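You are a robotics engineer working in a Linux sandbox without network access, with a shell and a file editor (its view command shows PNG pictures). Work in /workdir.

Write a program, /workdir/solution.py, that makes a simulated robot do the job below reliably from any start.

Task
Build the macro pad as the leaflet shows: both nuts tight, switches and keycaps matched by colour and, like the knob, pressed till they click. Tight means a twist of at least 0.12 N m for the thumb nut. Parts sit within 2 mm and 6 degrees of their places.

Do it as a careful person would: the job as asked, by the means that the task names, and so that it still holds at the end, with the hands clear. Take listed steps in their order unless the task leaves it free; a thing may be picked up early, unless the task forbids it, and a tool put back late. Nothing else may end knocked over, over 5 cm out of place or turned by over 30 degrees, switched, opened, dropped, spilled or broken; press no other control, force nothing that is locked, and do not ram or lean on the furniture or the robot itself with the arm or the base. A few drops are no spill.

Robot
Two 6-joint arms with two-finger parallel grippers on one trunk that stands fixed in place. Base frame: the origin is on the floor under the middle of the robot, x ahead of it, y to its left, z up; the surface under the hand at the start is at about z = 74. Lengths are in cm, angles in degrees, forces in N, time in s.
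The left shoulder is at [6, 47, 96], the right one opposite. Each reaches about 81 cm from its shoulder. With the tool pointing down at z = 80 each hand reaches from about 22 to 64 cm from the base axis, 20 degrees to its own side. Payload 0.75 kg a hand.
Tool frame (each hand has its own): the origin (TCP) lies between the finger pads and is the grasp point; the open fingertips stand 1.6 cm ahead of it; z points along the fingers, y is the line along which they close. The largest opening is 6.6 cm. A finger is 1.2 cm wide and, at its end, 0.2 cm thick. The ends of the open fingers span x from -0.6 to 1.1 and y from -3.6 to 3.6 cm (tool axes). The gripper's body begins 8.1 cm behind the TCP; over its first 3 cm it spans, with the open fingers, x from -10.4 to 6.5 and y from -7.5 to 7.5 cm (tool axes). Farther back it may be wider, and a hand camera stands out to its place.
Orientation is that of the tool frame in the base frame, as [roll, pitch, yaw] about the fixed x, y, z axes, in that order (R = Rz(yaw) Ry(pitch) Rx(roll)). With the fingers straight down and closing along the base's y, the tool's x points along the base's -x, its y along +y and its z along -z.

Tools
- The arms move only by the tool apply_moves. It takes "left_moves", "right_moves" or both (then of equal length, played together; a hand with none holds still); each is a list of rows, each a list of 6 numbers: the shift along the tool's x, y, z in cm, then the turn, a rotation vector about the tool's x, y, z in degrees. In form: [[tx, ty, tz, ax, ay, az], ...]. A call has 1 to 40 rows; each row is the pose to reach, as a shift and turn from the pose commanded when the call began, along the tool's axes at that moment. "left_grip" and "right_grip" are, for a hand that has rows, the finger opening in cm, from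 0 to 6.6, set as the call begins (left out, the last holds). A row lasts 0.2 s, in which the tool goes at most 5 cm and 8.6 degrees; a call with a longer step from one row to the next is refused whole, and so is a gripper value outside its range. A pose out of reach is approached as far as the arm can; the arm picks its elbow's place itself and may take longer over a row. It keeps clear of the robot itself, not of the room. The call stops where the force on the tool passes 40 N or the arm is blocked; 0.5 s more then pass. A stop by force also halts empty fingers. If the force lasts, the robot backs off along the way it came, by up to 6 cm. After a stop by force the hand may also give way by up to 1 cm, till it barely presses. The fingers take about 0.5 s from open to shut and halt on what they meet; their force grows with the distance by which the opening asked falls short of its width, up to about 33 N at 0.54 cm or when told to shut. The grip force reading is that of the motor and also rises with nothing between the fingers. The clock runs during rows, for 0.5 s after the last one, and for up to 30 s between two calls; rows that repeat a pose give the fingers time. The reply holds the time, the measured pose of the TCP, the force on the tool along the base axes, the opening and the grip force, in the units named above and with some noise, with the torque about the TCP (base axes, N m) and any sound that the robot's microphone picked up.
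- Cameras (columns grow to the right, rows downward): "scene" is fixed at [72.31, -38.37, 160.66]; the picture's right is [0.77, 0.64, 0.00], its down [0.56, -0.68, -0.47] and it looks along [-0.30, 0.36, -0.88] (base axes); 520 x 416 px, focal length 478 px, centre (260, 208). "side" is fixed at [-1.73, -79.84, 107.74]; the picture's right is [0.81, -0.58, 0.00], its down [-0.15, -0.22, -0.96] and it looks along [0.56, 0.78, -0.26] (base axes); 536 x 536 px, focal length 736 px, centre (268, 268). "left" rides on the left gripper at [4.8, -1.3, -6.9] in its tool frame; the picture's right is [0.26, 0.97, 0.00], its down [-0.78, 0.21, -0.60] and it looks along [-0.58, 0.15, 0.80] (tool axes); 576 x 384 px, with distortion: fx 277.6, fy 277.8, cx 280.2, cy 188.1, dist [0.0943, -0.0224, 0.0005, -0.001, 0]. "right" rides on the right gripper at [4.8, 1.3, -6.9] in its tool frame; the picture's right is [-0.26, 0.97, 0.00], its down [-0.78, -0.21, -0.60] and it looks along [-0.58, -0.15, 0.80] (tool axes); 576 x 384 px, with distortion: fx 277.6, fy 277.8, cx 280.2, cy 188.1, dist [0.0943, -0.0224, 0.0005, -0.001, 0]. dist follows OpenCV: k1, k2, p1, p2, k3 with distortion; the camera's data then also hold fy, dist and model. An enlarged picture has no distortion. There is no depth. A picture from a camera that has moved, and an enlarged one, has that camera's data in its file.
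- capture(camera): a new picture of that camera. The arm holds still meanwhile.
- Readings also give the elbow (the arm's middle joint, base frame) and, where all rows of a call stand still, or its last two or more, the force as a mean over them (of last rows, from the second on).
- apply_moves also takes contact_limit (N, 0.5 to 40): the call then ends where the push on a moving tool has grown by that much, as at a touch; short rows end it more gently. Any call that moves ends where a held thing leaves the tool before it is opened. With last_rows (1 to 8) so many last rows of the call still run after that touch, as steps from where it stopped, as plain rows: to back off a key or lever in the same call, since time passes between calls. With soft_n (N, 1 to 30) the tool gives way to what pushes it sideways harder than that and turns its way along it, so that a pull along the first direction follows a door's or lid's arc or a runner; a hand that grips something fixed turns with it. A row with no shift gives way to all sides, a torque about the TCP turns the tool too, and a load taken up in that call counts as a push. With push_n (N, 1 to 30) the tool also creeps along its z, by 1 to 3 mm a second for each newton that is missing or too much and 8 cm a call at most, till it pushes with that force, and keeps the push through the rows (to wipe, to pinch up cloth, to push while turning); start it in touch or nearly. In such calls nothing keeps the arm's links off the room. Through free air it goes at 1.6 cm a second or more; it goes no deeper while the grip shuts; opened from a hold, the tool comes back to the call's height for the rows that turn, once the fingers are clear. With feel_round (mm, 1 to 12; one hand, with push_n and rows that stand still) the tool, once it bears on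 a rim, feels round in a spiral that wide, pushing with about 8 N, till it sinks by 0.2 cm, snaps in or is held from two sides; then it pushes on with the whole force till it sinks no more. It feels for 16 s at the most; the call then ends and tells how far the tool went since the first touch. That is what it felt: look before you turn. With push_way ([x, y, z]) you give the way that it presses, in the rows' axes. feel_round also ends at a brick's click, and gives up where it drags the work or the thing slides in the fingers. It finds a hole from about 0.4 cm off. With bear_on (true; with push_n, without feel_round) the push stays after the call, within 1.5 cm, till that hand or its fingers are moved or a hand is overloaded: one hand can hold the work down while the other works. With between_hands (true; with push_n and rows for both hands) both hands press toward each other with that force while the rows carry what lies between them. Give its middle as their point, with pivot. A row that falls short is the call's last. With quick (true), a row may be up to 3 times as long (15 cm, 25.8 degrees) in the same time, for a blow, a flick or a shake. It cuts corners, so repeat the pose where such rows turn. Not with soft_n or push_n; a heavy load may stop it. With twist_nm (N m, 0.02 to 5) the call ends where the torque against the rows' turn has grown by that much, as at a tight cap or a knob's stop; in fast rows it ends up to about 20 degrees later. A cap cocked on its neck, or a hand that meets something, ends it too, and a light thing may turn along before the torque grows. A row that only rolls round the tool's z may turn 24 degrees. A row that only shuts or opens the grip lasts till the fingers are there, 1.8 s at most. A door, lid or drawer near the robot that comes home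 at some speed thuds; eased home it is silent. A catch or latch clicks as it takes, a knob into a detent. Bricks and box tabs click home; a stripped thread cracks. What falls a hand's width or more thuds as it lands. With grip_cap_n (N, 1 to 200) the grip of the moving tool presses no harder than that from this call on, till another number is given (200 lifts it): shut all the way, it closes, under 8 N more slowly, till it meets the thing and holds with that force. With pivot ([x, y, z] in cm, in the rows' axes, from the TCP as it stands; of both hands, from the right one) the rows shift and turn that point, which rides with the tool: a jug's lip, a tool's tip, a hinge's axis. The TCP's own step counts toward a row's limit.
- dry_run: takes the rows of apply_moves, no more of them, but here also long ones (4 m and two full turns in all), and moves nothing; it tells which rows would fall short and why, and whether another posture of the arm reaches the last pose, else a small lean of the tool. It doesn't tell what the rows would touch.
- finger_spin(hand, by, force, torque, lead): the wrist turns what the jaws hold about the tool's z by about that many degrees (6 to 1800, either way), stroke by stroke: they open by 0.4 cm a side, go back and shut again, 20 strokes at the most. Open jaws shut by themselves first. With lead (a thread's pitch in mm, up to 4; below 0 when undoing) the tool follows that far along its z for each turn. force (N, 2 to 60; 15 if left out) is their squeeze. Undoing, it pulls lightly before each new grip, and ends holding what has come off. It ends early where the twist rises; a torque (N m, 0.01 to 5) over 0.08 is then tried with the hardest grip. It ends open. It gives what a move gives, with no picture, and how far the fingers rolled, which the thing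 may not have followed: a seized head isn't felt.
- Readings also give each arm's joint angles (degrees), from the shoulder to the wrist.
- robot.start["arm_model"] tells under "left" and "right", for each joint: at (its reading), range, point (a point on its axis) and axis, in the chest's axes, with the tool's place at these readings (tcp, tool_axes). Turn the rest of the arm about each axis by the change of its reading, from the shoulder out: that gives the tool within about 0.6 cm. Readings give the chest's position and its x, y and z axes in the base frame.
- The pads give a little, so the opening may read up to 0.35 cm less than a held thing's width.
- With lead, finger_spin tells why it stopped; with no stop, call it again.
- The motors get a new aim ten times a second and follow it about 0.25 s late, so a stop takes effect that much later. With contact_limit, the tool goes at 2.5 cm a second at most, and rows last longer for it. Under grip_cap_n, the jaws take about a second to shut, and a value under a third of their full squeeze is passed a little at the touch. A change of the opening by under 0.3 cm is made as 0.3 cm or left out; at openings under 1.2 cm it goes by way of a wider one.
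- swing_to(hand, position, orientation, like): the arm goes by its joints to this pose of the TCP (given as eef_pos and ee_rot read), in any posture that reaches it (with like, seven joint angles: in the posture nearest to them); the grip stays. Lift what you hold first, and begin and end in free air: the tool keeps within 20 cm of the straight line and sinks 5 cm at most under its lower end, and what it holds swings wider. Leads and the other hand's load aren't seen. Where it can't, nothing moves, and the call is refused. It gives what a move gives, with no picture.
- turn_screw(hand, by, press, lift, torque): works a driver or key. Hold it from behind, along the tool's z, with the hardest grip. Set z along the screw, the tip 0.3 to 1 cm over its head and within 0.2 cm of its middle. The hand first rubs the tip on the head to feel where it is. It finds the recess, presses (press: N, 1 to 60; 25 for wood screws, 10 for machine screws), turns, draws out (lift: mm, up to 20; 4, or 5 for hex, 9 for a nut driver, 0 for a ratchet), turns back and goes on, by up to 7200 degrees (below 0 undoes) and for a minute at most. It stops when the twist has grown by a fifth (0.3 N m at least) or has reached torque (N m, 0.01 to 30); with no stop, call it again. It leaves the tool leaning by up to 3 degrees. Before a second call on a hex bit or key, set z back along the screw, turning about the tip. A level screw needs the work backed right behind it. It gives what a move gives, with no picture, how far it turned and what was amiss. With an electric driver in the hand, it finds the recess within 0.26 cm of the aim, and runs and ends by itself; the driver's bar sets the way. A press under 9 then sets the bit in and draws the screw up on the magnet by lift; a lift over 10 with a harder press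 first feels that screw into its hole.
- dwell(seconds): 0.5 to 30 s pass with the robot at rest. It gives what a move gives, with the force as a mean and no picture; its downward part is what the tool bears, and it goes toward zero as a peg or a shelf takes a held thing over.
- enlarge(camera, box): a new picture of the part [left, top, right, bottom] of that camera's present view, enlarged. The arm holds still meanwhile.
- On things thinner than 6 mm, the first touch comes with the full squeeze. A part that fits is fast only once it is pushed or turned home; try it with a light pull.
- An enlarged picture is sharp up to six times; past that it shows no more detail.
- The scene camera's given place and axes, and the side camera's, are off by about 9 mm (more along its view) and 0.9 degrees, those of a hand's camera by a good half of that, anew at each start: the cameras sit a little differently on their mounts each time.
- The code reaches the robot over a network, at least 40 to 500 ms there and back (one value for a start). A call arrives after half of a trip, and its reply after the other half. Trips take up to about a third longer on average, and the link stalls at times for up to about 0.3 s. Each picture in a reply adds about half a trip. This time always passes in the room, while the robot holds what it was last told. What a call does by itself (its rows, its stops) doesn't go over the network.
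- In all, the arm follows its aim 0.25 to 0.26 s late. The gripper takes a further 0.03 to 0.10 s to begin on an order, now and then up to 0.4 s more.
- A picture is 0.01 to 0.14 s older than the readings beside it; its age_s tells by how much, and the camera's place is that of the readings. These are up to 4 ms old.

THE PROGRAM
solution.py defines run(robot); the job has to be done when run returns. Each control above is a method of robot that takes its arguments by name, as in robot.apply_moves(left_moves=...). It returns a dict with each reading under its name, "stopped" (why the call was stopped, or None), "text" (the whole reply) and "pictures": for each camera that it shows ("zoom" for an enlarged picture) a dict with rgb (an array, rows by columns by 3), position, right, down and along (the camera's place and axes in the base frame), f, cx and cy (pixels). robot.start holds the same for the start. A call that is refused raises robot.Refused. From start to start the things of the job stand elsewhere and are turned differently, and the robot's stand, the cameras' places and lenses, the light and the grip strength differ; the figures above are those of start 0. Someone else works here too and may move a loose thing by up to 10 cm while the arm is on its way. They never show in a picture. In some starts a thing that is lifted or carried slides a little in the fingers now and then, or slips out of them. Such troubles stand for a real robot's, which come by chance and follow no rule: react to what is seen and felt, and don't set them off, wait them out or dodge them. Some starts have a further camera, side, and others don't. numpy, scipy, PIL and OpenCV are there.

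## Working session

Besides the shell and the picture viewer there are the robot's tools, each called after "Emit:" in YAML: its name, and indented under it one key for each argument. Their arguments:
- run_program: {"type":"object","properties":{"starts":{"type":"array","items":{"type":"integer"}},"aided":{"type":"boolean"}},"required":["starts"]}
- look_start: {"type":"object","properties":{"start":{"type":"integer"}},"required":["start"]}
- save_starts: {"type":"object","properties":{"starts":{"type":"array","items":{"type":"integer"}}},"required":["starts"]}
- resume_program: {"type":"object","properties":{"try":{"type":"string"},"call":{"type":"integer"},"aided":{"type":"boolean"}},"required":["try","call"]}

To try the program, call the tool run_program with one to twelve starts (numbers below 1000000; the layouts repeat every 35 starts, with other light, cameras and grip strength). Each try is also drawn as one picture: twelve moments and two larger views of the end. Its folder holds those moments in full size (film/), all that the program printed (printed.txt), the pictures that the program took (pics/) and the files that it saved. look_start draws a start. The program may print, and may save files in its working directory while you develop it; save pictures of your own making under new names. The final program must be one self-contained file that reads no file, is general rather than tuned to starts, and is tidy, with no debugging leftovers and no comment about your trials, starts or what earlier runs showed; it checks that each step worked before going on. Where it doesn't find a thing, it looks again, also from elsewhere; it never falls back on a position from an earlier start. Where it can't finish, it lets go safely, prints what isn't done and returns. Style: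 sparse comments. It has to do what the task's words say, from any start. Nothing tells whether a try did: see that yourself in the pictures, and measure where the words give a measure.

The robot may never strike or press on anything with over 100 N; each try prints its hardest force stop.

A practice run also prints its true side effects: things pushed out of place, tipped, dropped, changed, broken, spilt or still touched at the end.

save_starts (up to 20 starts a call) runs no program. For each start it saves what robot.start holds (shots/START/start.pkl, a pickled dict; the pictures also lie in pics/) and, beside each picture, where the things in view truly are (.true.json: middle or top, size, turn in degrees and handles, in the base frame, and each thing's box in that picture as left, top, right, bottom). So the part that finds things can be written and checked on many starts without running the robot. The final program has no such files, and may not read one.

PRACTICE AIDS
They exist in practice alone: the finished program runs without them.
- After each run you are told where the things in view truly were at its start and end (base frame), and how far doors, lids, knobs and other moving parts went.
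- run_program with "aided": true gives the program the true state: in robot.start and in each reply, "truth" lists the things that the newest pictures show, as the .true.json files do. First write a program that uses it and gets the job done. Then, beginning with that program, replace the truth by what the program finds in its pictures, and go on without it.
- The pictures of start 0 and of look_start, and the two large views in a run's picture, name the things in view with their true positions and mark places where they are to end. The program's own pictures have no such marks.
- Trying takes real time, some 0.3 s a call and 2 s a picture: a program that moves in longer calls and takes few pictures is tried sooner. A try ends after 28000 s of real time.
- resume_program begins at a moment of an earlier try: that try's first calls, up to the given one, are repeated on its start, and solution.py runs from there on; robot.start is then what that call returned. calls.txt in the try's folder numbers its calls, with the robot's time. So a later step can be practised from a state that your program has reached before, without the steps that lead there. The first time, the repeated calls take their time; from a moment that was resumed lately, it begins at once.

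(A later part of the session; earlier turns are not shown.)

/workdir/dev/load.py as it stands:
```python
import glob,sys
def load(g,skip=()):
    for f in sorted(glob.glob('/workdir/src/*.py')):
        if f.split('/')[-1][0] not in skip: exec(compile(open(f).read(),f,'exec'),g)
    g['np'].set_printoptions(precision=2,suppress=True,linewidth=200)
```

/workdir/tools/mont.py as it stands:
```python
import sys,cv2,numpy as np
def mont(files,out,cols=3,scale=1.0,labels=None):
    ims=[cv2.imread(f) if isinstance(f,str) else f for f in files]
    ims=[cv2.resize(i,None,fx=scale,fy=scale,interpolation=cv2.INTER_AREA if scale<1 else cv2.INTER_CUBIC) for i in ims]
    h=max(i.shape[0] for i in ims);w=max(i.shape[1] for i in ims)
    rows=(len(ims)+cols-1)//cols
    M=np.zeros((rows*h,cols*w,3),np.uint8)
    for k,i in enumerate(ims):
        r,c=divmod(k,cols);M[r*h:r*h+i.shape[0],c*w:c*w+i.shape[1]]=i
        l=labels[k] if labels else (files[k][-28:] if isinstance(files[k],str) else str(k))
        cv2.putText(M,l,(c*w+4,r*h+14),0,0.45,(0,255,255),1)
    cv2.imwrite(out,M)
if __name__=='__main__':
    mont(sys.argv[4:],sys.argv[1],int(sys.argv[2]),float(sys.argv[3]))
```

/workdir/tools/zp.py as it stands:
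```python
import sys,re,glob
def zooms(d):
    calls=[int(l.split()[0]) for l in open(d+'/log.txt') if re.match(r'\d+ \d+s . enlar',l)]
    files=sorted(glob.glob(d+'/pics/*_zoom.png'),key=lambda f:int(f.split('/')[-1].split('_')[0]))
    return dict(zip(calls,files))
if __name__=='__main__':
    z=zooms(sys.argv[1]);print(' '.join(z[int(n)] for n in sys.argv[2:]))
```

```bash
cd /workdir; cat src/h_handle.py
```

```text
# ---------------------------------------------------------------- taking and putting down

# Height of the fingertips over a part's foot, and the opening that the jaws read on it.
HOLDS = {'switch': (0.1, 1.46), 'cap': (0.08, 1.73), 'nut': (0.1, 1.67), 'knob': (0.12, 1.8),
         'board': (0.03, 5.13), 'plate': (-0.45, 5.74)}
SWITCH_FITTING_HOLD = 0.33
# Webs between the plate's holes, and the board's encoder: where the fingertips go, their angle, and the width.
HANDLES = {'plate': [((x, 0, 0.1), 0, 1.7) for x in (-1.3, 1.3)] + [((0, y, 0.1), 90, 1.1) for y in (-1.6, 1.6)],
           'board': [((*ENCODER, 0.6), angle, 1.25) for angle in (0, 90)]}
LEANS = (-30, 47)
SPOTS = planar(np.mgrid[23:50:1.0, -16:45:1.0].reshape(2, -1).T)
REACH = 55.0


def tips(point, yaw=0.0, lean=0.0):
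    return downward(point, yaw, lean) @ frame((-PAD_X, 0, -TIP_Z))


def standoff(thing):
    return 7.0 if thing.kind in LARGE else 4.5


def bottom(thing, grasp):
    """The points of a held part and of the fingertips, in the part's frame."""
    return np.r_[thing.shape.points, apply(inv(grasp), finger_points(HOLDS[thing.kind][1]))]


def landing(thing, grasp):
    """A held part's pose on the table at z = 0: as near to upright as the hand can lean."""
    lean = np.degrees(np.arctan2(grasp[2, 0], -grasp[2, 2]))
    left = wrap(lean - np.clip(wrap(lean - 8) + 8, *LEANS))
    if abs(left) < 1:
        return np.eye(4)
    pose = frame(R=turn(grasp[1, :3] * left)) @ frame(-MIDDLE)
    return lifted(pose, -apply(pose, bottom(thing, grasp))[:, 2].min())


class Way:
    """How to take a thing: the tool's pose in the thing's frame, and where to put it if it cannot be fitted so."""

    def __init__(self, arm, thing, angle, lean=0, skew=0, shift=0, spare=0):
        self.arm, self.angle, self.lean, self.goal, self.doubt = arm, angle, lean, None, 0.22
        self.plain = not (skew or shift or spare or thing.tipped) and arm.hand == 'left' and abs(lean) <= 15 * (thing.kind == 'board')
        self.low, self.width = HOLDS[thing.kind]
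        self.low = SWITCH_FITTING_HOLD if self.plain and thing.kind == 'switch' else max(self.low, min(TABLE - thing.place[2], 0))
        self.opening = min(self.width + 1.4 + abs(skew) / 40, 6.6)
        self.cost = abs(skew) / 6 + abs(shift) / 2 + 2 * spare + 3 * (lean < 0 and thing.kind in STOCK and not thing.tipped)
        square_on, turned = tips(MIDDLE + (shift, 0, 0), 0, lean), flat(0, 0, 0, angle + skew)
        over_ground = (lifted(thing.pose, -thing.heights.min()) if thing.tipped else np.eye(4)) @ turned @ square_on
        drop = apply(over_ground, finger_points(self.opening))[:, 2].min() - self.low - spare
        square_on = square_on @ frame(UP * min(drop / max(-over_ground[2, 2], 0.3), 0.5 if thing.tipped else 9))
        self.local = turned @ square_on
        self.grasp = inv(square_on) @ flat(0, 0, 0, -angle * (thing.kind in LARGE))
        self.slant = tilt_of(over_ground @ DOWN)


class Handler(Finder):
    def approachable(self, arm, pose, distance=4.5):
        return all(self.usable(arm, p) for p in (pose, self.backed(pose, distance), lifted(aloft(pose), 1)))

    def options(self, thing):
        """Angle of the jaws about the part's axis, lean about their line, skew to its sides, shift and extra height."""
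        if thing.kind in LARGE:
            return itertools.product((0, 180), (0, 14, -14, 28, -28), (0,), (0, 2, -2, 3.8, -3.8)[:5 if thing.kind == 'board' else 3])
        angles = np.arange(0, 360, 90 if thing.kind not in ROUND else 30 if thing.spread is PROPPED else 15)
        spares = (0, 0.25, 0.5, 0.75) if thing.heights.min() > TABLE + 0.3 else (0,)
        if not thing.tipped:
            leans, skews = (0, 15, 30, 45), (0,) if thing.kind in ROUND else (0, -12, 12, -24, 24)
            if thing.place[0] < STAND_X + 7:
                leans, spares = (*leans, 53, -30), (0, 0.2, 0.4)
            return itertools.product(angles, leans, skews, (0,), spares)
        if thing.kind in ROUND and tilt_of(thing.pose) < 170:
            angles = np.degrees(np.arctan2(thing.pose[2, 1], thing.pose[2, 0])) + np.array([0, 180])
        slopes = np.abs([(thing.pose @ flat(0, 0, 0, angle))[2, 1] for angle in angles])
        return itertools.product(angles[slopes < slopes.min() + 0.3], range(-180, 180, 6), (0,), (0,), spares)

    def open_ways(self, thing):
        ways = (Way(arm, thing, *option) for arm in self.arms if arm.reach(thing.spot) < 76 for option in self.options(thing))
        return [way for way in ways if way.slant < 55 and self.approachable(way.arm, thing.pose @ way.local, standoff(thing))]

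    def rough_ways(self, thing):
        """Ways to pinch a tumbled part from above, however it lies, just to bring it into the clear."""
        lump = Thing('knob', flat(*thing.middle[:2], max(thing.heights.min(), TABLE)))
        ways = self.open_ways(lump)
        for way in ways:
            way.local, way.plain, way.doubt = inv(thing.pose) @ lump.pose @ way.local, False, 0.9
            way.cost += 7 + way.slant / 14 + tilt_of(thing.pose) / 8
        return ways

    def inner_ways(self, thing):
        """Ways to lift a large part whose sides are hemmed in."""
        ways = []
        for arm, (spot, angle, width), flip, lean in itertools.product(self.arms, HANDLES[thing.kind], (0, 180), (0, 14, -14, 28)):
            way = Way(arm, thing, flip, lean)
            way.local, way.cost = lifted(tips(spot, angle + flip, lean), abs(lean) / 110), 4 + angle / 90 - 5 * len(thing.failures)
            way.grasp, way.plain, way.low, way.width, way.opening = inv(way.local), False, 0.1, width, width + 1.1
            ways += [way] * self.approachable(arm, thing.pose @ way.local, standoff(thing))
        return ways

    def gap_ways(self, thing):
        """Ways between the leaflet's boards, if need be with the open jaws set off to one side of the part."""
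        arm, ways = min(self.arms, key=lambda arm: arm.reach(thing.spot)), []
        view = self.view_from_above(arm, np.array([self.leaflet + 2, thing.place[1], TABLE]), 34, head_on=True, width=40)
        if view is None:
            return ways
        self.confirm(arm, thing)
        clearance, options = self.gap_clearance(view, thing.place), self.options(thing)
        if not thing.tipped:
            angles = np.arange(-24, 25, 3) - yaw_of(thing.pose)
            skews = wrap(angles, 90) * (thing.kind not in ROUND)
            options = [(a - skew, lean, skew) for a, skew in zip(angles, skews) if abs(skew) < 25 for lean in (45, 52, 56, 60)]
        for option, aside in itertools.product(options, np.linspace(-1.6, 1.6, 9)):
            way = Way(arm, thing, *option)
            pose = lifted(thing.pose @ way.local @ frame((0, aside, 0)), 0.3)
            way.local, way.opening = inv(thing.pose) @ pose, min(way.opening - 0.3 + 2 * abs(aside), 6.6)
            points = apply(pose, hand_points(way.opening))
            room, stops = clearance(points), (pose, self.backed(pose, 4.5), lifted(pose, 3))
            if room > -0.9 and points[:, 2].min() > TABLE + 0.25 and all(
                    q is not None and q[2] > 30 and q[4] > 13 and self.outside(arm, stop) is not None
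                    for stop, q in zip(stops, map(arm.solve, stops))):
                way.cost += 4 * max(1.4 - room, 0) ** 2 + abs(aside) / 2
                ways.append(way)
        return ways

    def ways(self, thing):
        """All ways to take a thing, the best first."""
        ways = self.open_ways(thing)
        if not ways and thing.kind not in LARGE and thing.place[0] > self.leaflet - 2:
            ways = self.gap_ways(thing)
        if thing.spread is PROPPED:
            ways += self.inner_ways(thing) if thing.kind in LARGE else self.rough_ways(thing)
        for way in ways:
            arm, pose = way.arm, thing.pose @ way.local
            room = min(self.room(self.backed(pose, d), way.opening, thing) for d in (0, 1.5))
            if room < 0.3 and thing.kind not in LARGE:
                way.opening -= 0.6
                room = min(self.room(self.backed(pose, d), way.opening, thing) for d in (0, 1.5)) - 0.15
            failed = sum(who is arm and norm(turn_of(inv(before) @ pose)) < 13 for who, before in thing.failures)
            way.cost += (way.slant / (50 if thing.tipped else 14) + tilt_of(landing(thing, way.grasp)) / 8 + 6 * failed
                         + abs(arm.solve(pose)[5]) / 90 + max(0.8 - room, 0) + 30 * max(0.15 - room, 0))
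        return sorted(ways, key=lambda way: way.cost)

    def placings(self, kind, grasp, seat):
        """Poses on the pad at which the builder can set a part that it holds so, the best first."""
        turns = range(0, 360, 360 if kind in LARGE else 30 if kind in ROUND else 90)
        options = []
        for angle in turns:
            home = seat @ flat(0, 0, 0, angle)
            pose = self.pad.pose @ home @ inv(grasp)
            if self.approachable(self.builder, pose):
                crosswise = abs(pose[:3, 1] @ self.pad.pose[:3, 1])
                options.append((abs(self.builder.solve(pose)[5]) / 180 - 3 * crosswise * (kind != 'nut'), home))
        return [home for _, home in sorted(options, key=lambda option: option[0])]

    def direct(self, thing, way, seat):
        return way.plain and bool(self.placings(thing.kind, way.grasp, seat))

    def free_pose(self, arm, thing, grasp, seat=None, shunned=()):
        """A clear place on the table where this arm can put a thing and the builder can take it."""
        others = [t for t in self.things() + [self.tray, *shunned] if t is not thing]
        others += [Thing('knob', flat(spot.real, spot.imag)) for spot in self.hints]
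        lying = landing(thing, grasp)
        tool, wanted = lying @ inv(grasp), 2.5 + np.ptp(thing.half) + 2 * (tilt_of(lying) > 1)
        room = np.min([t.margin(SPOTS) for t in others], 0) - thing.half.min()
        cost = (0.1 * np.abs(SPOTS - thing.spot) + 2 * np.maximum(wanted - room, 0) + 0.3 * np.maximum(28 - SPOTS.real, 0)
                + 0.5 * np.maximum(self.builder.reach(SPOTS) - REACH + 4, 0))
        good = np.flatnonzero((room > 1.5) & (self.builder.reach(SPOTS) < REACH) & (SPOTS.real < self.leaflet - 9)
                              & (SPOTS.real > STAND_X + 3 + norm(thing.half)) & (arm.reach(SPOTS) < 57 + 20 * norm(tool[:2, 2])))
        trial, heading = copy.copy(thing), yaw_of(tool @ DOWN)
        for k in good[np.argsort(cost[good])][:200]:
            point = (SPOTS[k].real, SPOTS[k].imag, TABLE)
            for angle in (0, -30, 30, -60, 60, -90, 90, -120, 120):
                trial.pose = flat(*point, arm.bearing(point) + angle - heading)
                if any(t.margin(trial.rim()).min() < 1.2 or trial.margin(t.spot) < 2.2 for t in others):
                    continue
                if self.approachable(arm, trial.pose @ tool) and self.room(trial.pose @ tool, 6.6, thing) > 0.4 and (
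                        seat is None or any(self.direct(trial, way, seat) and self.approachable(self.builder, trial.pose @ way.local)
                                            for way in (Way(self.builder, trial, angle) for angle in (0, 180)))):
                    return trial.pose
        return None

    def choose(self, thing, seat=None, shunned=()):
        """The best way to fit a part straight away, or else to bring it to a better place."""
        ways = self.ways(thing)
        for way in ways:
            if seat is not None and way.cost < ways[0].cost + 5 and self.direct(thing, way, seat):
                return way
        tried = set()
        for way in ways:
            if (way.arm, way.lean) not in tried:
                tried.add((way.arm, way.lean))
                way.goal = self.free_pose(way.arm, thing, way.grasp, seat, shunned)
                if way.goal is not None:
                    return way
        raise Trouble(f'no way to take the {thing}')

    def follow_hints(self):
        """Look round the places where a part went missing or may have been covered."""
        views = self.survey([(max(spot.real + dx, STAND_X + 3), spot.imag) for spot in self.hints for dx in (-5.5, 5.5)])
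        self.hints = []
        self.scan(views)
        return views

    def locate(self, kind, colour=None):
        """A loose part of this kind and colour, a fallen one first; any that is missing is searched for."""
        def known():
            return [t for t in self.loose if (t.kind, t.colour) == (kind, colour)]

        due = self.nuts.count(None) if kind == 'nut' else 1
        if kind in LARGE and not known():
            self.loose.append(self.find_large(kind, self.survey(SURVEYS[0])))
        for everywhere in (False, True):
            if len(known()) < due and everywhere:
                self.searches += 1
                views = self.survey(SURVEYS[self.searches % 2], (0, 25, -25, 40, -40)[self.searches % 5])
                self.scan(views)
            elif len(known()) < due:
                views = self.follow_hints()
            if len(known()) < due:
                self.hunt(kind, colour, views)
        if not known():
            raise Trouble(f'the {kind} is not to be found')
        return max(known(), key=lambda t: (kind == 'nut' and t.spread is PROPPED, t.score))

    def forget(self, thing):
        self.loose = [t for t in self.loose if t is not thing]
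        self.hints.append(thing.spot)

    def confirm_large(self, arm, thing):
        view = View(arm, thing.place, 20)
        found = self.sight(view, thing, 1.5, (-5, 0, 5))
        if found:
            self.world.move(thing, view.camera() @ found.pose)
            self.world.update(view, thing, found)
        elif not self.seek(thing, 10):
            self.loose.remove(thing)
        return found is not None

    def confirm_small(self, arm, thing):
        view, colour = View(arm, thing.middle, 8), thing.colour
        kind, found = identify(view, thing.middle * (1, 1, 0) + TABLE * UP, 1.5)
        anyhow = self.stray(view, thing.kind, colour, thing.middle, 1.5)
        pose = self.rested(view, thing.kind, anyhow)
        raised, beside = pose[2, 3] > TABLE + 0.5, np.cross(unit(apply(found.pose, MIDDLE)), apply(anyhow.pose, MIDDLE))
        rival = (found.score + (-0.03 if raised or tilt_of(pose) > 30 else 0.04)) * (norm(beside) < 0.9)
        if (raised or tilt_of(pose) > 8) and anyhow.score > max(rival, self.bar - 0.11):
            spin = yaw_of(inv(pose) @ thing.pose)
            thing.spread = PROPPED
            self.world.move(thing, pose @ flat(0, 0, 0, spin if thing.kind in ROUND else 90 * round(spin / 90)))
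            return True
        seen, found = self.enter(view, kind, found) if found.score > (0.43 if kind == thing.kind else 0.55) else (None, None)
        if seen is not thing:
            self.forget(thing)
            return False
        self.world.move(thing, view.camera() @ found.pose)
        self.world.update(view, thing, found)
        return thing.colour == colour

    def confirm(self, arm, thing):
        """Look closely at a part below the hand; False if it is not as it was thought to be."""
        before = thing.pose
        there = (self.confirm_large if thing.kind in LARGE else self.confirm_small)(arm, thing)
        shift = gap(before, thing.pose)
        return there and norm(shift[:3]) < 1.2 and norm(shift[3:]) < 12

    def close_in(self, arm, pose, narrow=False, slack=0.25, overshoot=1.0):
        """Bring the open fingers down to a grasp."""
        over = lifted(pose, 0.65 + slack if narrow else 0.4)
        check(arm.follow(arm.line(arm.tool(), self.backed(over, 1.5)) + arm.line(self.backed(over, 1.5), over, 0.5)))
        for again in range(3):
            if again:
                check(arm.slide(over))
            arm.settle(over, side=0.12 if narrow else 0.25, height=0.35)
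            height = arm.sink(pose)
            if height > -overshoot:
                break
        if height > slack:
            raise Trouble('the fingers do not get down beside the part')

    def take(self, thing, way):
        arm = way.arm
        thing.failures.append((arm, thing.pose @ way.local))
        self.travel(arm, self.backed(thing.pose @ way.local, standoff(thing)), way.opening)
        # A grazing look tells the distance worse than the one from above did.
        if (way.slant < 50 or thing.tipped) and not self.confirm(arm, thing):
            thing.failures.pop()
            return False
        pose = thing.pose @ way.local
        slack = 0.25 - min(way.low, 0.1) + 0.25 * thing.tipped + 0.1 * min(len(thing.failures), 3)
        self.close_in(arm, pose, thing.kind in LARGE or self.overreach(pose) > 0, slack,
                      0.07 if thing.kind == 'switch' and way.goal is None else 1.0)
        arm.stay(0, 3)
        thing.grasp = way.grasp.copy()
        thing.grasp[::2, 3] = apply(inv(arm.tool()), thing.place)[::2]
        if abs(arm.reading('width') - way.width) > way.doubt:
            if arm.reading('width') < 0.6:
                self.forget(thing)
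            arm.stay(way.opening, 2)
            arm.slide(self.backed(pose, 3))
            return False
        self.loose.remove(thing)
        self.held, self.holder, thing.failures = thing, arm, []
        check(arm.slide(aloft(arm.tool())))
        return True

    def gauge(self):
        """Measure how the held part lies in the fingers; False if that cannot be made out."""
        arm, thing = self.holder, self.held
        view = View(arm, apply(arm.tool() @ thing.grasp, MIDDLE), 22 if thing.kind in LARGE else 5)
        pose = inv(arm.mount()) @ thing.grasp
        found = fit(view, thing.shape, pose, (0.2, 0.03, 0.06, 1, 5, 2), 0.25)
        large = thing.kind in LARGE
        if found.score < 0.6 + 0.2 * large or norm(gap(pose, found.pose)[:3]) > 0.2:
            shifts = itertools.product((0, -0.5, 0.5), (0, -0.5)) if large else [(0, 0)]
            poses = [pose @ step((x, 0, z, 0, angle, 0)) for x, z in shifts for angle in (0, -8, 8, -16, 16)]
            other = search(view, thing.shape, poses, 1.0, (0.5, 0.05, 0.5, 1, 8, 2), 0.05, 3 + 3 * large)[0]
            found = max(found, other, key=lambda f: f.score)
        if found.score < (0.42 if thing.kind == 'knob' else 0.54):
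            return False
        thing.grasp = arm.mount() @ found.pose
        return True

    def let_go(self, play=0.8):
        arm, thing = self.holder, self.held
        if not arm.clicked:
            arm.play([arm.joints()])
        arm.stay(arm.reading('width') + play + 0.15, 2)
        if arm.clicked:
            arm.play([arm.joints()])
        self.world.move(thing, arm.tool() @ thing.grasp)
        self.held = None
        check(arm.slide(self.backed(arm.tool(), 3.5), pace=1.0))

    def put_down(self, goal):
        arm, thing = self.holder, self.held
        lying = landing(thing, thing.grasp)
        self.hints.append(planar(goal[:3, 3]))
        self.travel(arm, lifted(goal @ lying @ inv(thing.grasp), 3))
        self.gauge()
        pose = goal @ lying @ inv(thing.grasp)
        pose = lifted(pose, TABLE - apply(goal @ lying, bottom(thing, thing.grasp))[:, 2].min())
        check(arm.slide(lifted(pose, 0.45), pace=1.0))
        if arm.sink(lifted(pose, -0.15)) > 0.55:
            raise Trouble(f'something lies where the {thing} was to go')
        self.hints.pop()
        self.loose.append(thing)
        if thing.kind not in LARGE:
            thing.rest, thing.spread = goal, RESTING if tilt_of(lying) < 45 else PROPPED
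        self.let_go(1.2)

    def carry_off(self, thing, shunned=()):
        way = self.choose(thing, shunned=shunned)
        if self.take(thing, way):
            self.put_down(way.goal)
        else:
            self.follow_hints()

    def fetch(self, kind, colour, seat):
        """Get a part into the builder's hand so that it can be set on its seat."""
        for _ in range(14):
            thing = self.locate(kind, colour)
            way = self.choose(thing, seat)
            if kind in LARGE and way.goal is None:
                # The part will hide most of the case, so look now, in the posture of the fitting.
                self.travel(way.arm, lifted(self.pad.pose @ seat @ inv(way.grasp), 7), 6.6)
                self.sight_pad(View(way.arm, self.pad.place + RIM * UP, 22))
            if self.take(thing, way):
                if way.goal is None:
                    return thing
                self.put_down(way.goal)
        raise Trouble(f'the {kind} cannot be got hold of')
```

```bash
cd /workdir; cat src/i_tow.py src/j_build.py
```

```text
# ---------------------------------------------------------------- bringing the case within reach

WHEELBASE, STRIDE = 13.2, 1.5
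HEADINGS = np.exp(2j * np.pi * np.arange(16) / 16)
LANDMARKS = planar([*SEATS.values(), ENCODER, *STUDS])


def tow_paths(centre, axis, steps=14):
    """The case trails a stud like a trailer: its centre, axis and that stud by start, stud, heading and step."""
    end = np.array([-1, 1])[:, None]
    forward = axis[:, None, None] * end * np.ones(len(HEADINGS))
    hitch, track = centre[:, None, None] + STUDS[1][0] * forward, []
    for _ in range(steps):
        hitch = hitch + STRIDE * HEADINGS
        forward = forward * np.exp(1j * STRIDE / WHEELBASE * (HEADINGS / forward).imag)
        track.append((hitch - STUDS[1][0] * forward, forward * end, hitch))
    return np.moveaxis(track, 0, -1)


class Tower(Handler):
    def shortfall(self, centre, axis):
        """How far the seats of a case so placed lie outside the builder's working area."""
        spots = np.asarray(centre)[..., None] + np.asarray(axis)[..., None] * LANDMARKS
        return np.max([self.builder.reach(spots) - REACH, 24 - spots.real, spots.real - self.leaflet + 8], (0, -1))

    def tow_plans(self):
        """First legs of the cheapest tows in one or two legs: the stud, its course, and the case's poses."""
        things, half = [self.tray, *self.loose], self.pad.half
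        tolls = np.array([1000] + [{'plate': 1000, 'board': 25}.get(t.kind, 6) for t in self.loose])
        rims = [t.rim() if t.kind in (*LARGE, 'tray') else np.array([t.spot]) for t in things]
        start = np.array([self.pad.spot]), np.exp(1j * np.radians([yaw_of(self.pad.pose)]))
        needs = [min(margin(rim, *start, half).min() - 0.3, 1.2 if len(rim) > 1 else 2.3) for rim in rims]

        def leg(centre, axis, swept):
            centre, axis, hitch = tow_paths(centre, axis)
            room = np.stack([margin(rim, centre[..., None], axis[..., None], half).min(-1) for rim in rims], -1)
            swept = np.logical_or.accumulate(room < needs, 3) | swept[:, None, None, None]
            nose = centre.real + half[0] * np.abs(axis.real) + half[1] * np.abs(axis.imag)
            reach = np.min([np.maximum.accumulate(arm.reach(hitch), -1) for arm in self.arms], 0)
            pushed = np.maximum(-(HEADINGS[:, None] / (hitch - centre)).real * STUDS[1][0] - 0.4, 0)
            strain = 0.35 + 2 * pushed + 100 * (np.diff(nose, prepend=nose[..., :1]) > 0) * (nose > self.leaflet - 1)
            cost = 4 + np.cumsum(strain + 100 * (reach > 69) + 100 * (hitch.real < 23), -1)
            crowded = (np.maximum(2.8 - room, 0) * ~swept) @ [8 * (t.kind in LARGE) for t in things]
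            total = cost + swept @ tolls + crowded + 15 * np.maximum(self.shortfall(centre, axis) + 0.5, 0)
            return centre, axis, hitch, swept, cost, total

        centre, axis, hitch, swept, cost, best = (a[0] for a in leg(*start, np.zeros((1, len(things)), bool)))
        onward = (cost + swept @ tolls < best.min()) & (np.arange(cost.shape[-1]) % 2 == 1)
        last = leg(centre[onward], axis[onward], swept[onward])
        second = (last[5] + cost[onward][:, None, None, None]).reshape(onward.sum(), cost.size)
        direct, slots = best.copy(), np.cumsum(onward).reshape(best.shape) - 1
        best[onward] = np.minimum(best[onward], second.min(1))
        for end, heading, k in zip(*np.unravel_index(np.argsort(best, None)[:60], best.shape)):
            track = list(zip(centre[end, heading, :k + 1], axis[end, heading, :k + 1]))
            if best[end, heading, k] < direct[end, heading, k]:
                slot = slots[end, heading, k]
                *choice, n = np.unravel_index(second[slot].argmin(), best.shape)
                track += zip(last[0][(slot, *choice)][:n + 1], last[1][(slot, *choice)][:n + 1])
            poses = [flat(c.real, c.imag, TABLE, np.degrees(np.angle(a))) for c, a in track]
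            in_way = [t for t, hit in zip(things, swept[end, heading, k]) if hit]
            if self.tray not in in_way:
                yield end, HEADINGS[heading] * STRIDE * (k + 1), poses, in_way

    def pinches(self, end, course):
        """An arm and its tool's pose, in the pad's frame, that can pinch this stud and draw it along."""
        nut = self.nuts[end] is not None
        foot = (DECK + 0.1 if self.stage > 1 else RIM + 0.1) + 0.3 * nut
        for lean, angle, arm in itertools.product((0, 15, 30, 42, 50), (0, -20, 20, -40, 40, -65, 65, -90, 90), self.arms):
            slope = np.radians(lean)
            point = apply(self.pad.pose, (*STUDS[end], foot + 0.2 + 0.5 * np.sin(slope)))
            pose = tips(point, arm.bearing(point) + angle, lean) @ frame((0, 0, 0.2 * np.sin(slope)))
            if self.room(pose, 3.0 if nut else 2.2) > 0.1 and all(
                    self.approachable(arm, frame((s.real, s.imag, 0)) @ pose) for s in course * np.linspace(0, 1, 4)):
                return arm, inv(self.pad.pose) @ pose, 3.0 if nut else 2.2
        return None

    def check_pad(self):
        view = self.view_from_above(self.builder, self.pad.place, 26, self.builder.bearing(self.pad.place), width=26)
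        if not (view and self.sight_pad(view, 3.0, range(-16, 17, 8)) or self.seek(self.pad, 10) or self.seek(self.pad, 18)):
            raise Trouble('the case is not to be found')

    def tow(self, arm, local, opening, course, poses):
        self.travel(arm, self.backed(self.pad.pose @ local, 6), opening)
        before = self.pad.spot
        if not self.sight_pad(View(arm, self.pad.place + RIM * UP, 22), 2.0) or abs(self.pad.spot - before) > 1.5:
            return self.check_pad()
        self.close_in(arm, self.pad.pose @ local)
        arm.stay(0, 3)
        start = arm.tool()
        if arm.reading('width') > 0.2:
            arm.slide(frame((course.real, course.imag, 0)) @ start, pace=0.7, loaded=True)
            arm.play([arm.joints()])
        strides = round(abs(planar(arm.tool()[:3, 3] - start[:3, 3])) / STRIDE)
        arm.stay(opening + 0.6, 2)
        self.world.move(self.pad, [self.pad.pose, *poses][min(strides, len(poses))])
        check(arm.slide(self.backed(arm.tool(), 4)))
        self.check_pad()

    def bring_pad(self):
        """Draw the case into the builder's working area, first clearing what lies in its way."""
        for _ in range(16):
            if self.shortfall(self.pad.spot, np.exp(1j * np.radians(yaw_of(self.pad.pose)))) < 1.2:
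                return
            for end, course, poses, in_way in self.tow_plans():
                pinch = self.pinches(end, course)
                if pinch:
                    break
            else:
                raise Trouble('the case cannot be drawn within reach')
            if in_way:
                self.carry_off(in_way[0], [Thing('case', pose) for pose in poses])
            else:
                self.tow(*pinch, course, poses)
        raise Trouble('the case does not come within reach')


# ---------------------------------------------------------------- building the pad

ORDER = ('yellow', 'orange', 'red', 'pink', 'purple', 'blue', 'green')
# Height of a part's foot when home; above that: where it first meets the pad, counts as entered, and comes to rest.
FITS = {'board': (FLOOR, 0.6, 0.3, 0.0), 'plate': (RIM, 1.5, 0.45, 0.0), 'nut': (DECK, 1.0, 0.7, 0.5),
        'switch': (RIM, 0.5, 0.27, 0.15), 'cap': (RIM + 1.15, 0.35, 0.235, 0.12), 'knob': (FLOOR + 1.2, 1.37, 0.6, 0.12)}
TOPS = {'switch': 1.15, 'cap': 1.15, 'knob': 1.66}
STROKE, TIGHT = (140, -115), 0.175
PROBES = np.r_[0, 0, 0.08 * HEADINGS[[0, 8, 4, 12]], 0.15 * HEADINGS[[2, 10, 6, 14]]]


class Job(Tower):
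    def take_aim(self, home, first):
        """Measure the held part and the pad just over the seat; a large part is held aside to clear the view."""
        arm, thing = self.builder, self.held
        large = thing.kind in LARGE
        above = lifted(self.pad.pose @ home @ inv(thing.grasp), FITS[thing.kind][1] + 3)
        asides = [above @ frame((x, y, 0)) for y in (7.5, -8.5) for x in (0, 3, -3)] * large
        for pose in [aside for aside in asides if self.usable(arm, aside)][::2] or [above]:
            self.travel(arm, pose)
            if not self.gauge():
                raise Trouble(f'the {thing} lies askew in the fingers')
            if self.sight_pad(View(arm, apply(self.pad.pose, home[:3, 3]), 24 if large else 12), play=0.35 * (large and first)):
                return check(arm.slide(above)) if large else None
        raise Trouble('the pad is not where it was')

    def offer(self, seat):
        """Enter the held part into its seat."""
        arm, thing = self.builder, self.held
        _, entry, entered, rest = FITS[thing.kind]
        home = self.placings(thing.kind, thing.grasp, seat)[0]
        for attempt, probe in enumerate(PROBES):
            if attempt % 4 == 0:
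                self.take_aim(home, attempt == 0)
            pose, point = frame((probe.real, probe.imag, 0)) @ self.pad.pose @ home @ inv(thing.grasp), thing.grasp[:3, 3]
            check(arm.slide(lifted(pose, entry + 0.35), pace=1.0))
            arm.settle(lifted(pose, entry + 0.3), point, 0.08)
            # The fingertips meet the plate before a switch is fully in.
            hold = apply(inv(thing.grasp), (PAD_X, 0, TIP_Z))[2]
            enough = np.clip(entry + 0.08 - hold, entered, 0.35) if thing.kind == 'switch' else entered
            if arm.sink(lifted(pose, rest - 0.15), point) + rest - 0.15 < enough:
                return
        raise Trouble(f'the {thing} does not enter its place')

    def hover(self, seat, height):
        """Stand the empty hand over a seat, its fingers closing across the rows of keys."""
        grasp = inv(tips(height * UP))
        pose = self.pad.pose @ self.placings('cap', grasp, seat)[0] @ inv(grasp)
        self.travel(self.builder, lifted(pose, 3.5), 3.0)
        return inv(self.pad.pose) @ pose

    def judge(self, view, base, kind, seat, heights):
        spread = (0.2, 0.2, 0.3, 5, 5, 3) if kind in LARGE else (0.03, 0.03, 0.5, 2, 2, 2)
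        found = max((fit(view, SHAPES[kind], base @ lifted(seat, h), spread, 0.15, [(self.pad.shape, base)], spacing=3)
                     for h in heights), key=lambda f: f.score)
        return found.score, gap(base @ seat, found.pose)

    def inspect(self, kind, seat, heights=(0.0,)):
        """How high a part stands over its seat, seen in one picture with the pad; None if it is not there."""
        view = View(self.builder, apply(self.pad.pose, seat[:3, 3] + 0.5 * UP), 22 if kind in LARGE else 11)
        pad = self.sight_pad(view, blockers=[(SHAPES[kind], view.local(self.pad.pose @ lifted(seat, heights[-1] / 2)))])
        if pad is None:
            raise Trouble('the pad is not where it was')
        score, off = self.judge(view, pad.pose, kind, seat, heights)
        if kind == 'switch':
            score = (score + self.judge(view, pad.pose, 'stem', seat @ step(off), (0,))[0]) / 2
        elif kind == 'cap':
            score = (score + 0.9 - self.judge(view, pad.pose, 'stem', lifted(seat, -TOPS['switch']), (0,))[0]) / 2
        square_in = norm(off[:2]) < 0.16 and off[2] > -0.25 and norm(off[3:5]) < (2.5 if kind in LARGE else 6)
        return off[2] if square_in and score > (0.42 if kind in ROUND else 0.52) else None

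    def mount(self, kind, seat):
        self.pad.shape = self.pad.shape.joined(SHAPES[kind], seat, kind != 'plate')
        self.world.move(self.pad, self.pad.pose)
        self.filled += [seat] * (kind not in LARGE)

    def begin(self, again, seat, height):
        """Have the pad within reach; after a trouble, look for it first and stand the hand over the seat."""
        if again:
            self.check_pad()
        self.bring_pad()
        if again:
            self.hover(seat, height)

    def uncover(self, kind):
        """Find a large part anew, and carry it off if it lies on the case."""
        thing = self.locate(kind)
        if not self.seek(thing, 10):
            self.loose.remove(thing)
        for _ in range(4):
            thing = self.locate(kind)
            if self.pad.margin(thing.rim()).min() < -0.3:
                self.carry_off(thing)

    def lay(self, again, kind):
        arm, seat = self.builder, frame(FITS[kind][0] * UP)
        if again:
            self.uncover(kind)
            self.check_pad()
        self.bring_pad()
        thing = self.fetch(kind, None, seat)
        self.hints.append(thing.spot)
        self.offer(seat)
        self.let_go(0.7)
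        self.loose.append(thing)
        for _ in range(2):
            check(arm.slide(lifted(arm.tool(), 4)))
            height = self.inspect(kind, seat)
            if height is not None and height < 0.3:
                self.loose.remove(thing)
                self.stage += 1
                return self.mount(kind, seat)
        raise Trouble(f'the {kind} does not lie flat in its place')

    def stroke(self, seat, height):
        """Grip the nut and turn it clockwise for one stroke; whether it is tight."""
        arm, centre = self.builder, apply(self.pad.pose, seat[:3, 3] + (max(height, 0) + 0.35) * UP)

        def at(angle, above=0.0):
            return tips(centre + above * UP, arm.bearing(centre) + angle)

        def angle_now():
            return wrap(yaw_of(arm.tool() @ DOWN) - arm.bearing(centre))

        if arm.tool()[2, 3] > at(0, 1.5)[2, 3]:
            self.travel(arm, at(STROKE[0], 2), 2.8)
            check(arm.slide(at(STROKE[0], 0.3), pace=0.6))
        else:
            way_back = STROKE[0] - angle_now()
            check(arm.follow([arm.solve(at(STROKE[0] - way_back * (1 - s), 0.2)) for s in easing(way_back / 18)], quick=True))
        arm.settle(at(STROKE[0], 0.2), side=0.13, height=0.3)
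        arm.sink(at(STROKE[0]), near=0.15)
        arm.stay(0, 2)
        if abs(arm.reading('width') - HOLDS['nut'][1]) > 0.22:
            raise Trouble('the nut is not between the fingers')
        guard = {'twist_nm': 0.12} if height < 0.22 else {}
        reply = arm.play([arm.solve(at(a)) for a in np.linspace(*STROKE, 34)[1:]], loaded=True, **guard)
        twists = [0.0, 0.0]
        if arm.reading('width') > 1 and (reply['stopped'] or height < 0.1 and arm.reading('ft_torque')[2] > 0.11):
            for angle in np.arange(angle_now(), -163, -5)[1:9]:
                check(arm.play([arm.solve(at(angle))], hold=2, loaded=True))
                twists.append(arm.reading('ft_torque')[2])
                if sorted(twists)[-2] > TIGHT + 0.04:
                    break
        arm.stay(2.8, 2)
        return np.mean(sorted(twists)[-2:]) > TIGHT

    def screw(self, again, end):
        arm, seat, heights = self.builder, frame((*STUDS[end], DECK)), (0, 0.25, 0.5, 0.75)
        self.begin(again, seat, 1)
        if not again or self.inspect('nut', seat, heights) is None:
            self.fetch('nut', None, seat)
            self.offer(seat)
            self.let_go(1.0)
        tight = False
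        for _ in range(8):
            height = self.inspect('nut', seat, heights)
            if height is None:
                self.hints.append(planar(apply(self.pad.pose, seat[:3, 3])))
                raise Trouble('the nut is not on its stud')
            if tight and height < 0.14:
                self.nuts[end] = True
                return self.mount('nut', seat)
            tight = any(self.stroke(seat, height - 0.057 * k) for k in range(3))
            check(arm.slide(lifted(arm.tool(), 3.5)))
        raise Trouble('the nut does not run down')

    def bear(self, limit):
        """Bear down harder and harder till it clicks."""
        arm, top = self.builder, self.builder.tool()[2, 3]
        for _ in range(10):
            if arm.clicked or arm.reading('wrist_force')[2] > limit or top - arm.tool()[2, 3] > 0.6 or arm.lean(5)['stopped']:
                break

    def press(self, pose):
        """Press a part home with the fingertips on its top."""
        arm = self.builder
        check(arm.slide(lifted(pose, 0.8), pace=1.0, grip=0.65))
        arm.settle(lifted(pose, 0.7), side=0.08)
        arm.sink(lifted(pose, -0.3))
        self.bear(32)
        arm.play([arm.joints()])
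        check(arm.slide(lifted(pose, 1.5), pace=1.0))

    def click(self, again, kind, colour, place):
        arm, seat, heights = self.builder, frame((*place, FITS[kind][0])), (0, 0.2, 0.4)
        self.begin(again, seat, TOPS[kind])
        if not again or self.inspect(kind, seat, heights) is None:
            self.fetch(kind, colour, seat)
            arm.clicked = False
            self.offer(seat)
            if kind != 'switch':
                self.bear(15)
            self.let_go()
        for presses in range(4):
            on_top = self.hover(seat, TOPS[kind])
            height = self.inspect(kind, seat, heights)
            if height is None:
                self.hints.append(planar(apply(self.pad.pose, seat[:3, 3])))
                raise Trouble(f'the {kind} is not in its place')
            if height < (0.38 if kind == 'cap' else 0.2) and (arm.clicked or presses > 1):
                return self.mount(kind, seat)
            self.press(lifted(self.pad.pose @ on_top, height))
        raise Trouble(f'the {kind} does not click home')

    def recover(self):
        """Empty the hands and raise them."""
        thing, arm = self.held, self.holder
        if thing is not None and arm.reading('width') < 0.6:
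            self.held = None
            self.world.move(thing, arm.tool() @ thing.grasp)
            self.loose += [thing] * (thing.kind in LARGE)
            self.hints.append(thing.spot)
        for arm in self.arms:
            if not arm.parked:
                arm.play([arm.joints()])
                if self.held is None and arm.reading('width') < 2.5:
                    arm.stay(2.6, 2)
                arm.slide(lifted(arm.tool(), np.clip(TABLE + 9 - arm.tool()[2, 3], 0.5, 4)), pace=1.0)
        if self.held is not None:
            goal = self.free_pose(self.holder, thing, thing.grasp)
            if goal is None:
                raise Trouble(f'there is no room to put the {thing} down')
            self.put_down(goal)

    def steps(self):
        yield 'finding the parts', self.find_all
        yield 'the board', self.lay, 'board'
        yield 'the plate', self.lay, 'plate'
        for end in (0, 1):
            yield f'nut {end + 1}', self.screw, end
        for kind in ('switch', 'cap'):
            for colour in ORDER:
                yield f'the {colour} {kind}', self.click, kind, colour, SEATS[colour]
        yield 'the knob', self.click, 'knob', None, ENCODER

    def persist(self, name, action, *arguments):
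        self.builder.clicked, self.searches = False, 0
        for attempt in range(8):
            try:
                if attempt:
                    self.recover()
                action(attempt > 0, *arguments)
                return True
            except Exception as trouble:
                print(f'{name}: {str(trouble).splitlines()[0][:90]}')
        return False

    def withdraw(self):
        """Let go of everything and take the hands away."""
        for action in (self.recover, self.release, *(functools.partial(self.park, arm) for arm in self.arms)):
            try:
                action()
            except Exception as trouble:
                print(f'withdrawing: {trouble}')

    def release(self):
        if self.held is not None:
            arm = self.holder
            arm.sink(lifted(arm.tool(), -3))
            self.let_go()


def run(robot):
    job = Job(robot)
    steps = list(job.steps())
    while steps and job.persist(*steps[0]):
        steps.pop(0)
    job.withdraw()
    print('Not done: ' + ', '.join(step[0] for step in steps) if steps else 'The macro pad is built.')
```

```bash
cd /workdir; cat dev/driver.py; cat dev/wrap.py | head -170; cat tools/off.py
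```

```text
import sys; sys.path.insert(0,'/workdir/dev')
from load import load; load(globals()); exec(open('/workdir/dev/wrap.py').read())
trace(Job,'take','put_down','tow','find_large','survey','offer','persist','recover','stroke','press')
def run(robot):
    drive(Job(robot))
# dev wrapper: logging, overlays, snapshots. exec after load(globals())
import pickle,os,re,time,types,traceback
NAMES={'macro pad case':'case','circuit board':'board','switch plate':'plate','thumb nut':'nut','pad switch':'switch','pad keycap':'cap'}
NCALL=[0];DEPTH=[0];os.makedirs('ov',exist_ok=True);T0=time.time()
CAP=[1900]
class Cap(BaseException):pass
def log(*a):open('log.txt','a').write(' '.join(str(x) for x in a)+'\n')
def draw(pic,items,name=None,s=1):
    im=cv2.resize(pic.rgb[...,::-1],None,fx=s,fy=s,interpolation=cv2.INTER_CUBIC)
    for shape,pose in items:
        P,_,_=outline(pic,shape,pose,7,[i for i in items if i[0] is not shape])
        for u in (pic.project(apply(pose,P))+0.5)*s-0.5: cv2.circle(im,tuple(int(x*16) for x in u),12,(0,0,255),-1,cv2.LINE_AA,4)
    if name:cv2.imwrite(name,im)
    return im
def txt(r,h='left'):
    keep=[l for l in r['text'].split('\n') if not l.startswith(('left_','right_','chest','time')) and 'joints allow' not in l]
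    return f"{r[h+'_eef_pos']} F{r[h+'_wrist_force']} Tz{r[h+'_ft_torque'][2]} w{r[h+'_width']} g{r[h+'_gripper_force']} "+' / '.join(k[:90] for k in keep)
_call=Arm.call
def call(s,name,**k):
    if NCALL[0]>CAP[0]:raise Cap()
    r=_call(s,name,**k);NCALL[0]+=1
    a=' '.join(f'{x}={y:.2f}' if isinstance(y,float) else f'{x}={y}' if not x.endswith('_moves') else f'{len(y)}r' for x,y in k.items()).replace(s.hand+'_','')
    log(f"{NCALL[0]} {s.state['time']:.0f}s {s.hand[0]} {name[:5]} {a}",'-> '+txt({**s.state,**r},s.hand) if name!='enlarge' else '')
    return r
Arm.call=call
def kind_of(shape):return next((k for k,v in SHAPES.items() if v is shape),'pad')
def hook(name):
    f=globals()[name]
    def g(pic,*a,**k):
        DEPTH[0]+=1
        try:r=f(pic,*a,**k)
        finally:DEPTH[0]-=1
        if DEPTH[0]==0:
            if name=='identify':sh,best,P=SHAPES[r[0]],r[1],pic.local(frame(a[0]))
            else:sh,best,P=a[0],(r[0] if name=='search' else r),(a[1][0] if name=='search' else a[1])
            log('     ',name,kind_of(sh),round(best.score,2),best.count,gap(P,best.pose),tint_of(pic,r[0],best.pose) if name=='identify' and r[0] not in ROUND else '')
            pic.items={**getattr(pic,'items',{}),id(sh):(sh,best.pose)}
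            if not hasattr(pic,'n'):pic.n=NCALL[0]
            draw(pic,list(pic.items.values()),f'ov/{pic.n}.jpg')
        return r
    globals()[name]=g
for n in('fit','search','identify'):hook(n)
def quiet(f):
    def g(*a,**k):
        DEPTH[0]+=1
        try:return f(*a,**k)
        finally:DEPTH[0]-=1
    return g
_efe=quiet(end_for_end)
def end_for_end(*a):
    r=_efe(*a);log('      ENDS',round(r,3));return r
Finder.scan=quiet(Finder.scan)
_stray=quiet(Finder.stray)
def stray(s,view,kind,colour,middle,radius,grain=0.06):
    r=_stray(s,view,kind,colour,middle,radius,grain);P=s.rested(view,kind,r)
    if r.score>0.4 or grain<0.07:log('      stray',colour,kind,round(r.score,2),apply(P,MIDDLE),'tilt',round(tilt_of(P)),'wide'*(grain>0.07))
    if grain<0.07 and (tilt_of(P)>8 or r.score<0.5):draw(view,[(SHAPES[kind],r.pose)],f'ov/{NCALL[0]}s.jpg')
    return r
Finder.stray=stray
def trace(cls,*names,show=lambda r:r):
    for name in names:
        def make(f,name):
            def g(s,*a,**k):
                d=[str(x) if isinstance(x,(Thing,str,int,complex)) else x.hand if isinstance(x,Arm) else f'way({x.arm.hand} a{x.angle} l{x.lean} sl{x.slant:.0f} p{x.plain:d} o{x.opening:.1f} c{getattr(x,"cost",0):.1f} {None if x.goal is None else x.goal[:2,3]})' if isinstance(x,Way) else '' for x in a]
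                log('>>',name,*d,f'[{time.time()-T0:.0f}]');r=f(s,*a,**k);log('<<',name,r if isinstance(r,(bool,float,str,Thing,np.ndarray,np.bool_)) else '');return r
            return g
        setattr(cls,name,make(getattr(cls,name),name))
def register():
    m=sys.modules.setdefault('snap',types.ModuleType('snap'))
    for c in list(globals().values()):
        if isinstance(c,type) and c.__name__ in('Arm','World','Thing','Shape','View','Picture','Fit','Job','Way'):c.__module__='snap';setattr(m,c.__name__,c)
def dump(job,name):
    register();rb=job.builder.robot
    for a in job.arms:a.robot=None
    st={x:job.state.pop(x) for x in('pictures','truth') if x in job.state}
    pickle.dump((job,NCALL[0]),open(name,'wb'))
    for a in job.arms:a.robot=rb
    job.state.update(st)
def restore(name,robot):
    register();job,NCALL[0]=pickle.load(open(name,'rb'))
    for a in job.arms:a.robot=robot
    job.state.update(robot.start)
    for t in job.things()+[s[2] for s in job.world.sightings if s[2] is not None]:
        t.spread=PROPPED if t.spread[2]>1 else RESTING if np.array_equal(t.spread,RESTING) else t.spread
        if t is not job.pad:t.shape=SHAPES[t.kind]
        t.__dict__.setdefault('failures',[])
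    [a.__dict__.setdefault('paper',np.zeros(2)) for a in job.arms];job.__dict__.setdefault('filled',[]);job.__dict__.setdefault('searches',0)
    return job
def listing(job):
    log('things',' | '.join(f'{t} {t.place[:2].round(1)} {yaw_of(t.pose):.0f} {t.score:.2f}' for t in job.things()),'leaflet',job.leaflet)

_judge=quiet(Job.judge)
def judge(s,view,base,kind,seat,heights):
    r=_judge(s,view,base,kind,seat,heights);log('   INSPECT',kind,round(r[0],2),r[1],'clicked'*s.builder.clicked)
    draw(view,[(s.pad.shape,base),(SHAPES[kind],base@seat@step(r[1]))],f'ov/{NCALL[0]}.jpg');return r
Job.judge=judge
_offer=Job.offer;SEAT=[None]
def offer(s,seat):SEAT[0]=seat;return _offer(s,seat)
Job.offer=offer
_sp=Job.sight_pad
def sight_pad(s,view,*a,**k):
    r=_sp(s,view,*a,**k)
    if r and s.held is not None and s.held.kind not in LARGE and SEAT[0] is not None:
        b=view.blockers;view.blockers=b+[(s.held.shape,inv(view.arm.mount())@s.held.grasp)]
        e=_judge(s,view,r.pose,s.held.kind,SEAT[0],(0,.2,.4));view.blockers=b;log('      EMPTY',s.held.kind,round(e[0],2),e[1])
    return r
Job.sight_pad=sight_pad
_sink=Arm.sink
def sink(s,pose,point=(PAD_X,0,TIP_Z),**k):
    r=_sink(s,pose,point,**k);log('      sink',round(r,2),*s.miss(pose,point));return r
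Arm.sink=sink
_print=print
def print(*a):_print(*a,NCALL);log('!!',*a);exc=sys.exc_info()[1];exc and not isinstance(exc,Trouble) and log(traceback.format_exc())
def drive(job,first=0,last=99):
    try:
        for k,a in list(enumerate(job.steps()))[first:last]:
            if k:dump(job,f'{NCALL[0]}_s{k}.pkl')
            if not job.persist(*a):print('FAILED',a[0]);break
            if not k:listing(job)
        job.withdraw()
    except Cap:print('CAP')
    print('end cpu',round(time.process_time()),'real',round(time.time()-T0))

def pack(v):return dict(rgb=v.rgb,f=v.f,cx=v.c[0]+.5,cy=v.c[1]+.5,hand=v.arm.hand,q=v.q,opening=v.opening)
def unpack(job,d):
    v=View.__new__(View);Picture.__init__(v,d);v.arm=job.arms[d['hand']=='right'];v.q=d['q'];v.opening=d['opening']
    v.blockers=[(finger_shape(v.opening,0.06),inv(v.arm.mount()))];return v
import sys,glob,os;sys.path[:0]=['/workdir/dev','/workdir/tools']
from load import load;load(globals());os.chdir('/tmp');RAW={k:globals()[k] for k in('fit','search','identify','end_for_end')};exec(open('/workdir/dev/wrap.py').read());globals().update(RAW);os.chdir('/workdir');print=_print;log=lambda *a:None
from mont import mont
class RB:start={}
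def survey_of(d):
    job=restore(d+'/job.pkl',RB());return job,[[unpack(job,v) for v in s] for s in pickle.load(open(d+'/survey.pkl','rb'))]
import json
from zp import zooms
from PIL import Image
@functools.cache
def calls_of(d):
    return {int(l.split()[0]):l for l in open(d+'/log.txt') if re.match(r'\d+ \d+s ',l)},zooms(d)
def job_at(d,call):
    f=max((f for f in glob.glob(d+'/*_s*.pkl') if int(os.path.basename(f).split('_')[0])<=call),key=lambda f:int(os.path.basename(f).split('_')[0]))
    return restore(f,RB())
def view_of(d,call,job):
    L,z=calls_of(d);j=json.load(open(z[call].replace('.png','.json')));j['rgb']=np.array(Image.open(z[call]).convert('RGB'))
    arm=job.arms[L[call].split()[2]=='r'];cam=frame(j['position'],Rotation.from_matrix(np.c_[j['right'],j['down'],j['along']]).as_matrix())
    e=arm.errors;arm.errors=e*0;global LOWEST,HIGHEST;lo,hi=LOWEST,HIGHEST;LOWEST,HIGHEST=lo-99,hi+99;q=arm.solve(cam@inv(MOUNT[arm.hand]));LOWEST,HIGHEST=lo,hi;arm.errors=e
    k=max(c for c in L if c<call and ' w' in L[c] and L[c].split()[2]==arm.hand[0])
    return unpack(job,dict(j,hand=arm.hand,q=q,opening=float(re.search(r' w([-\d.]+)',L[k])[1])))
```

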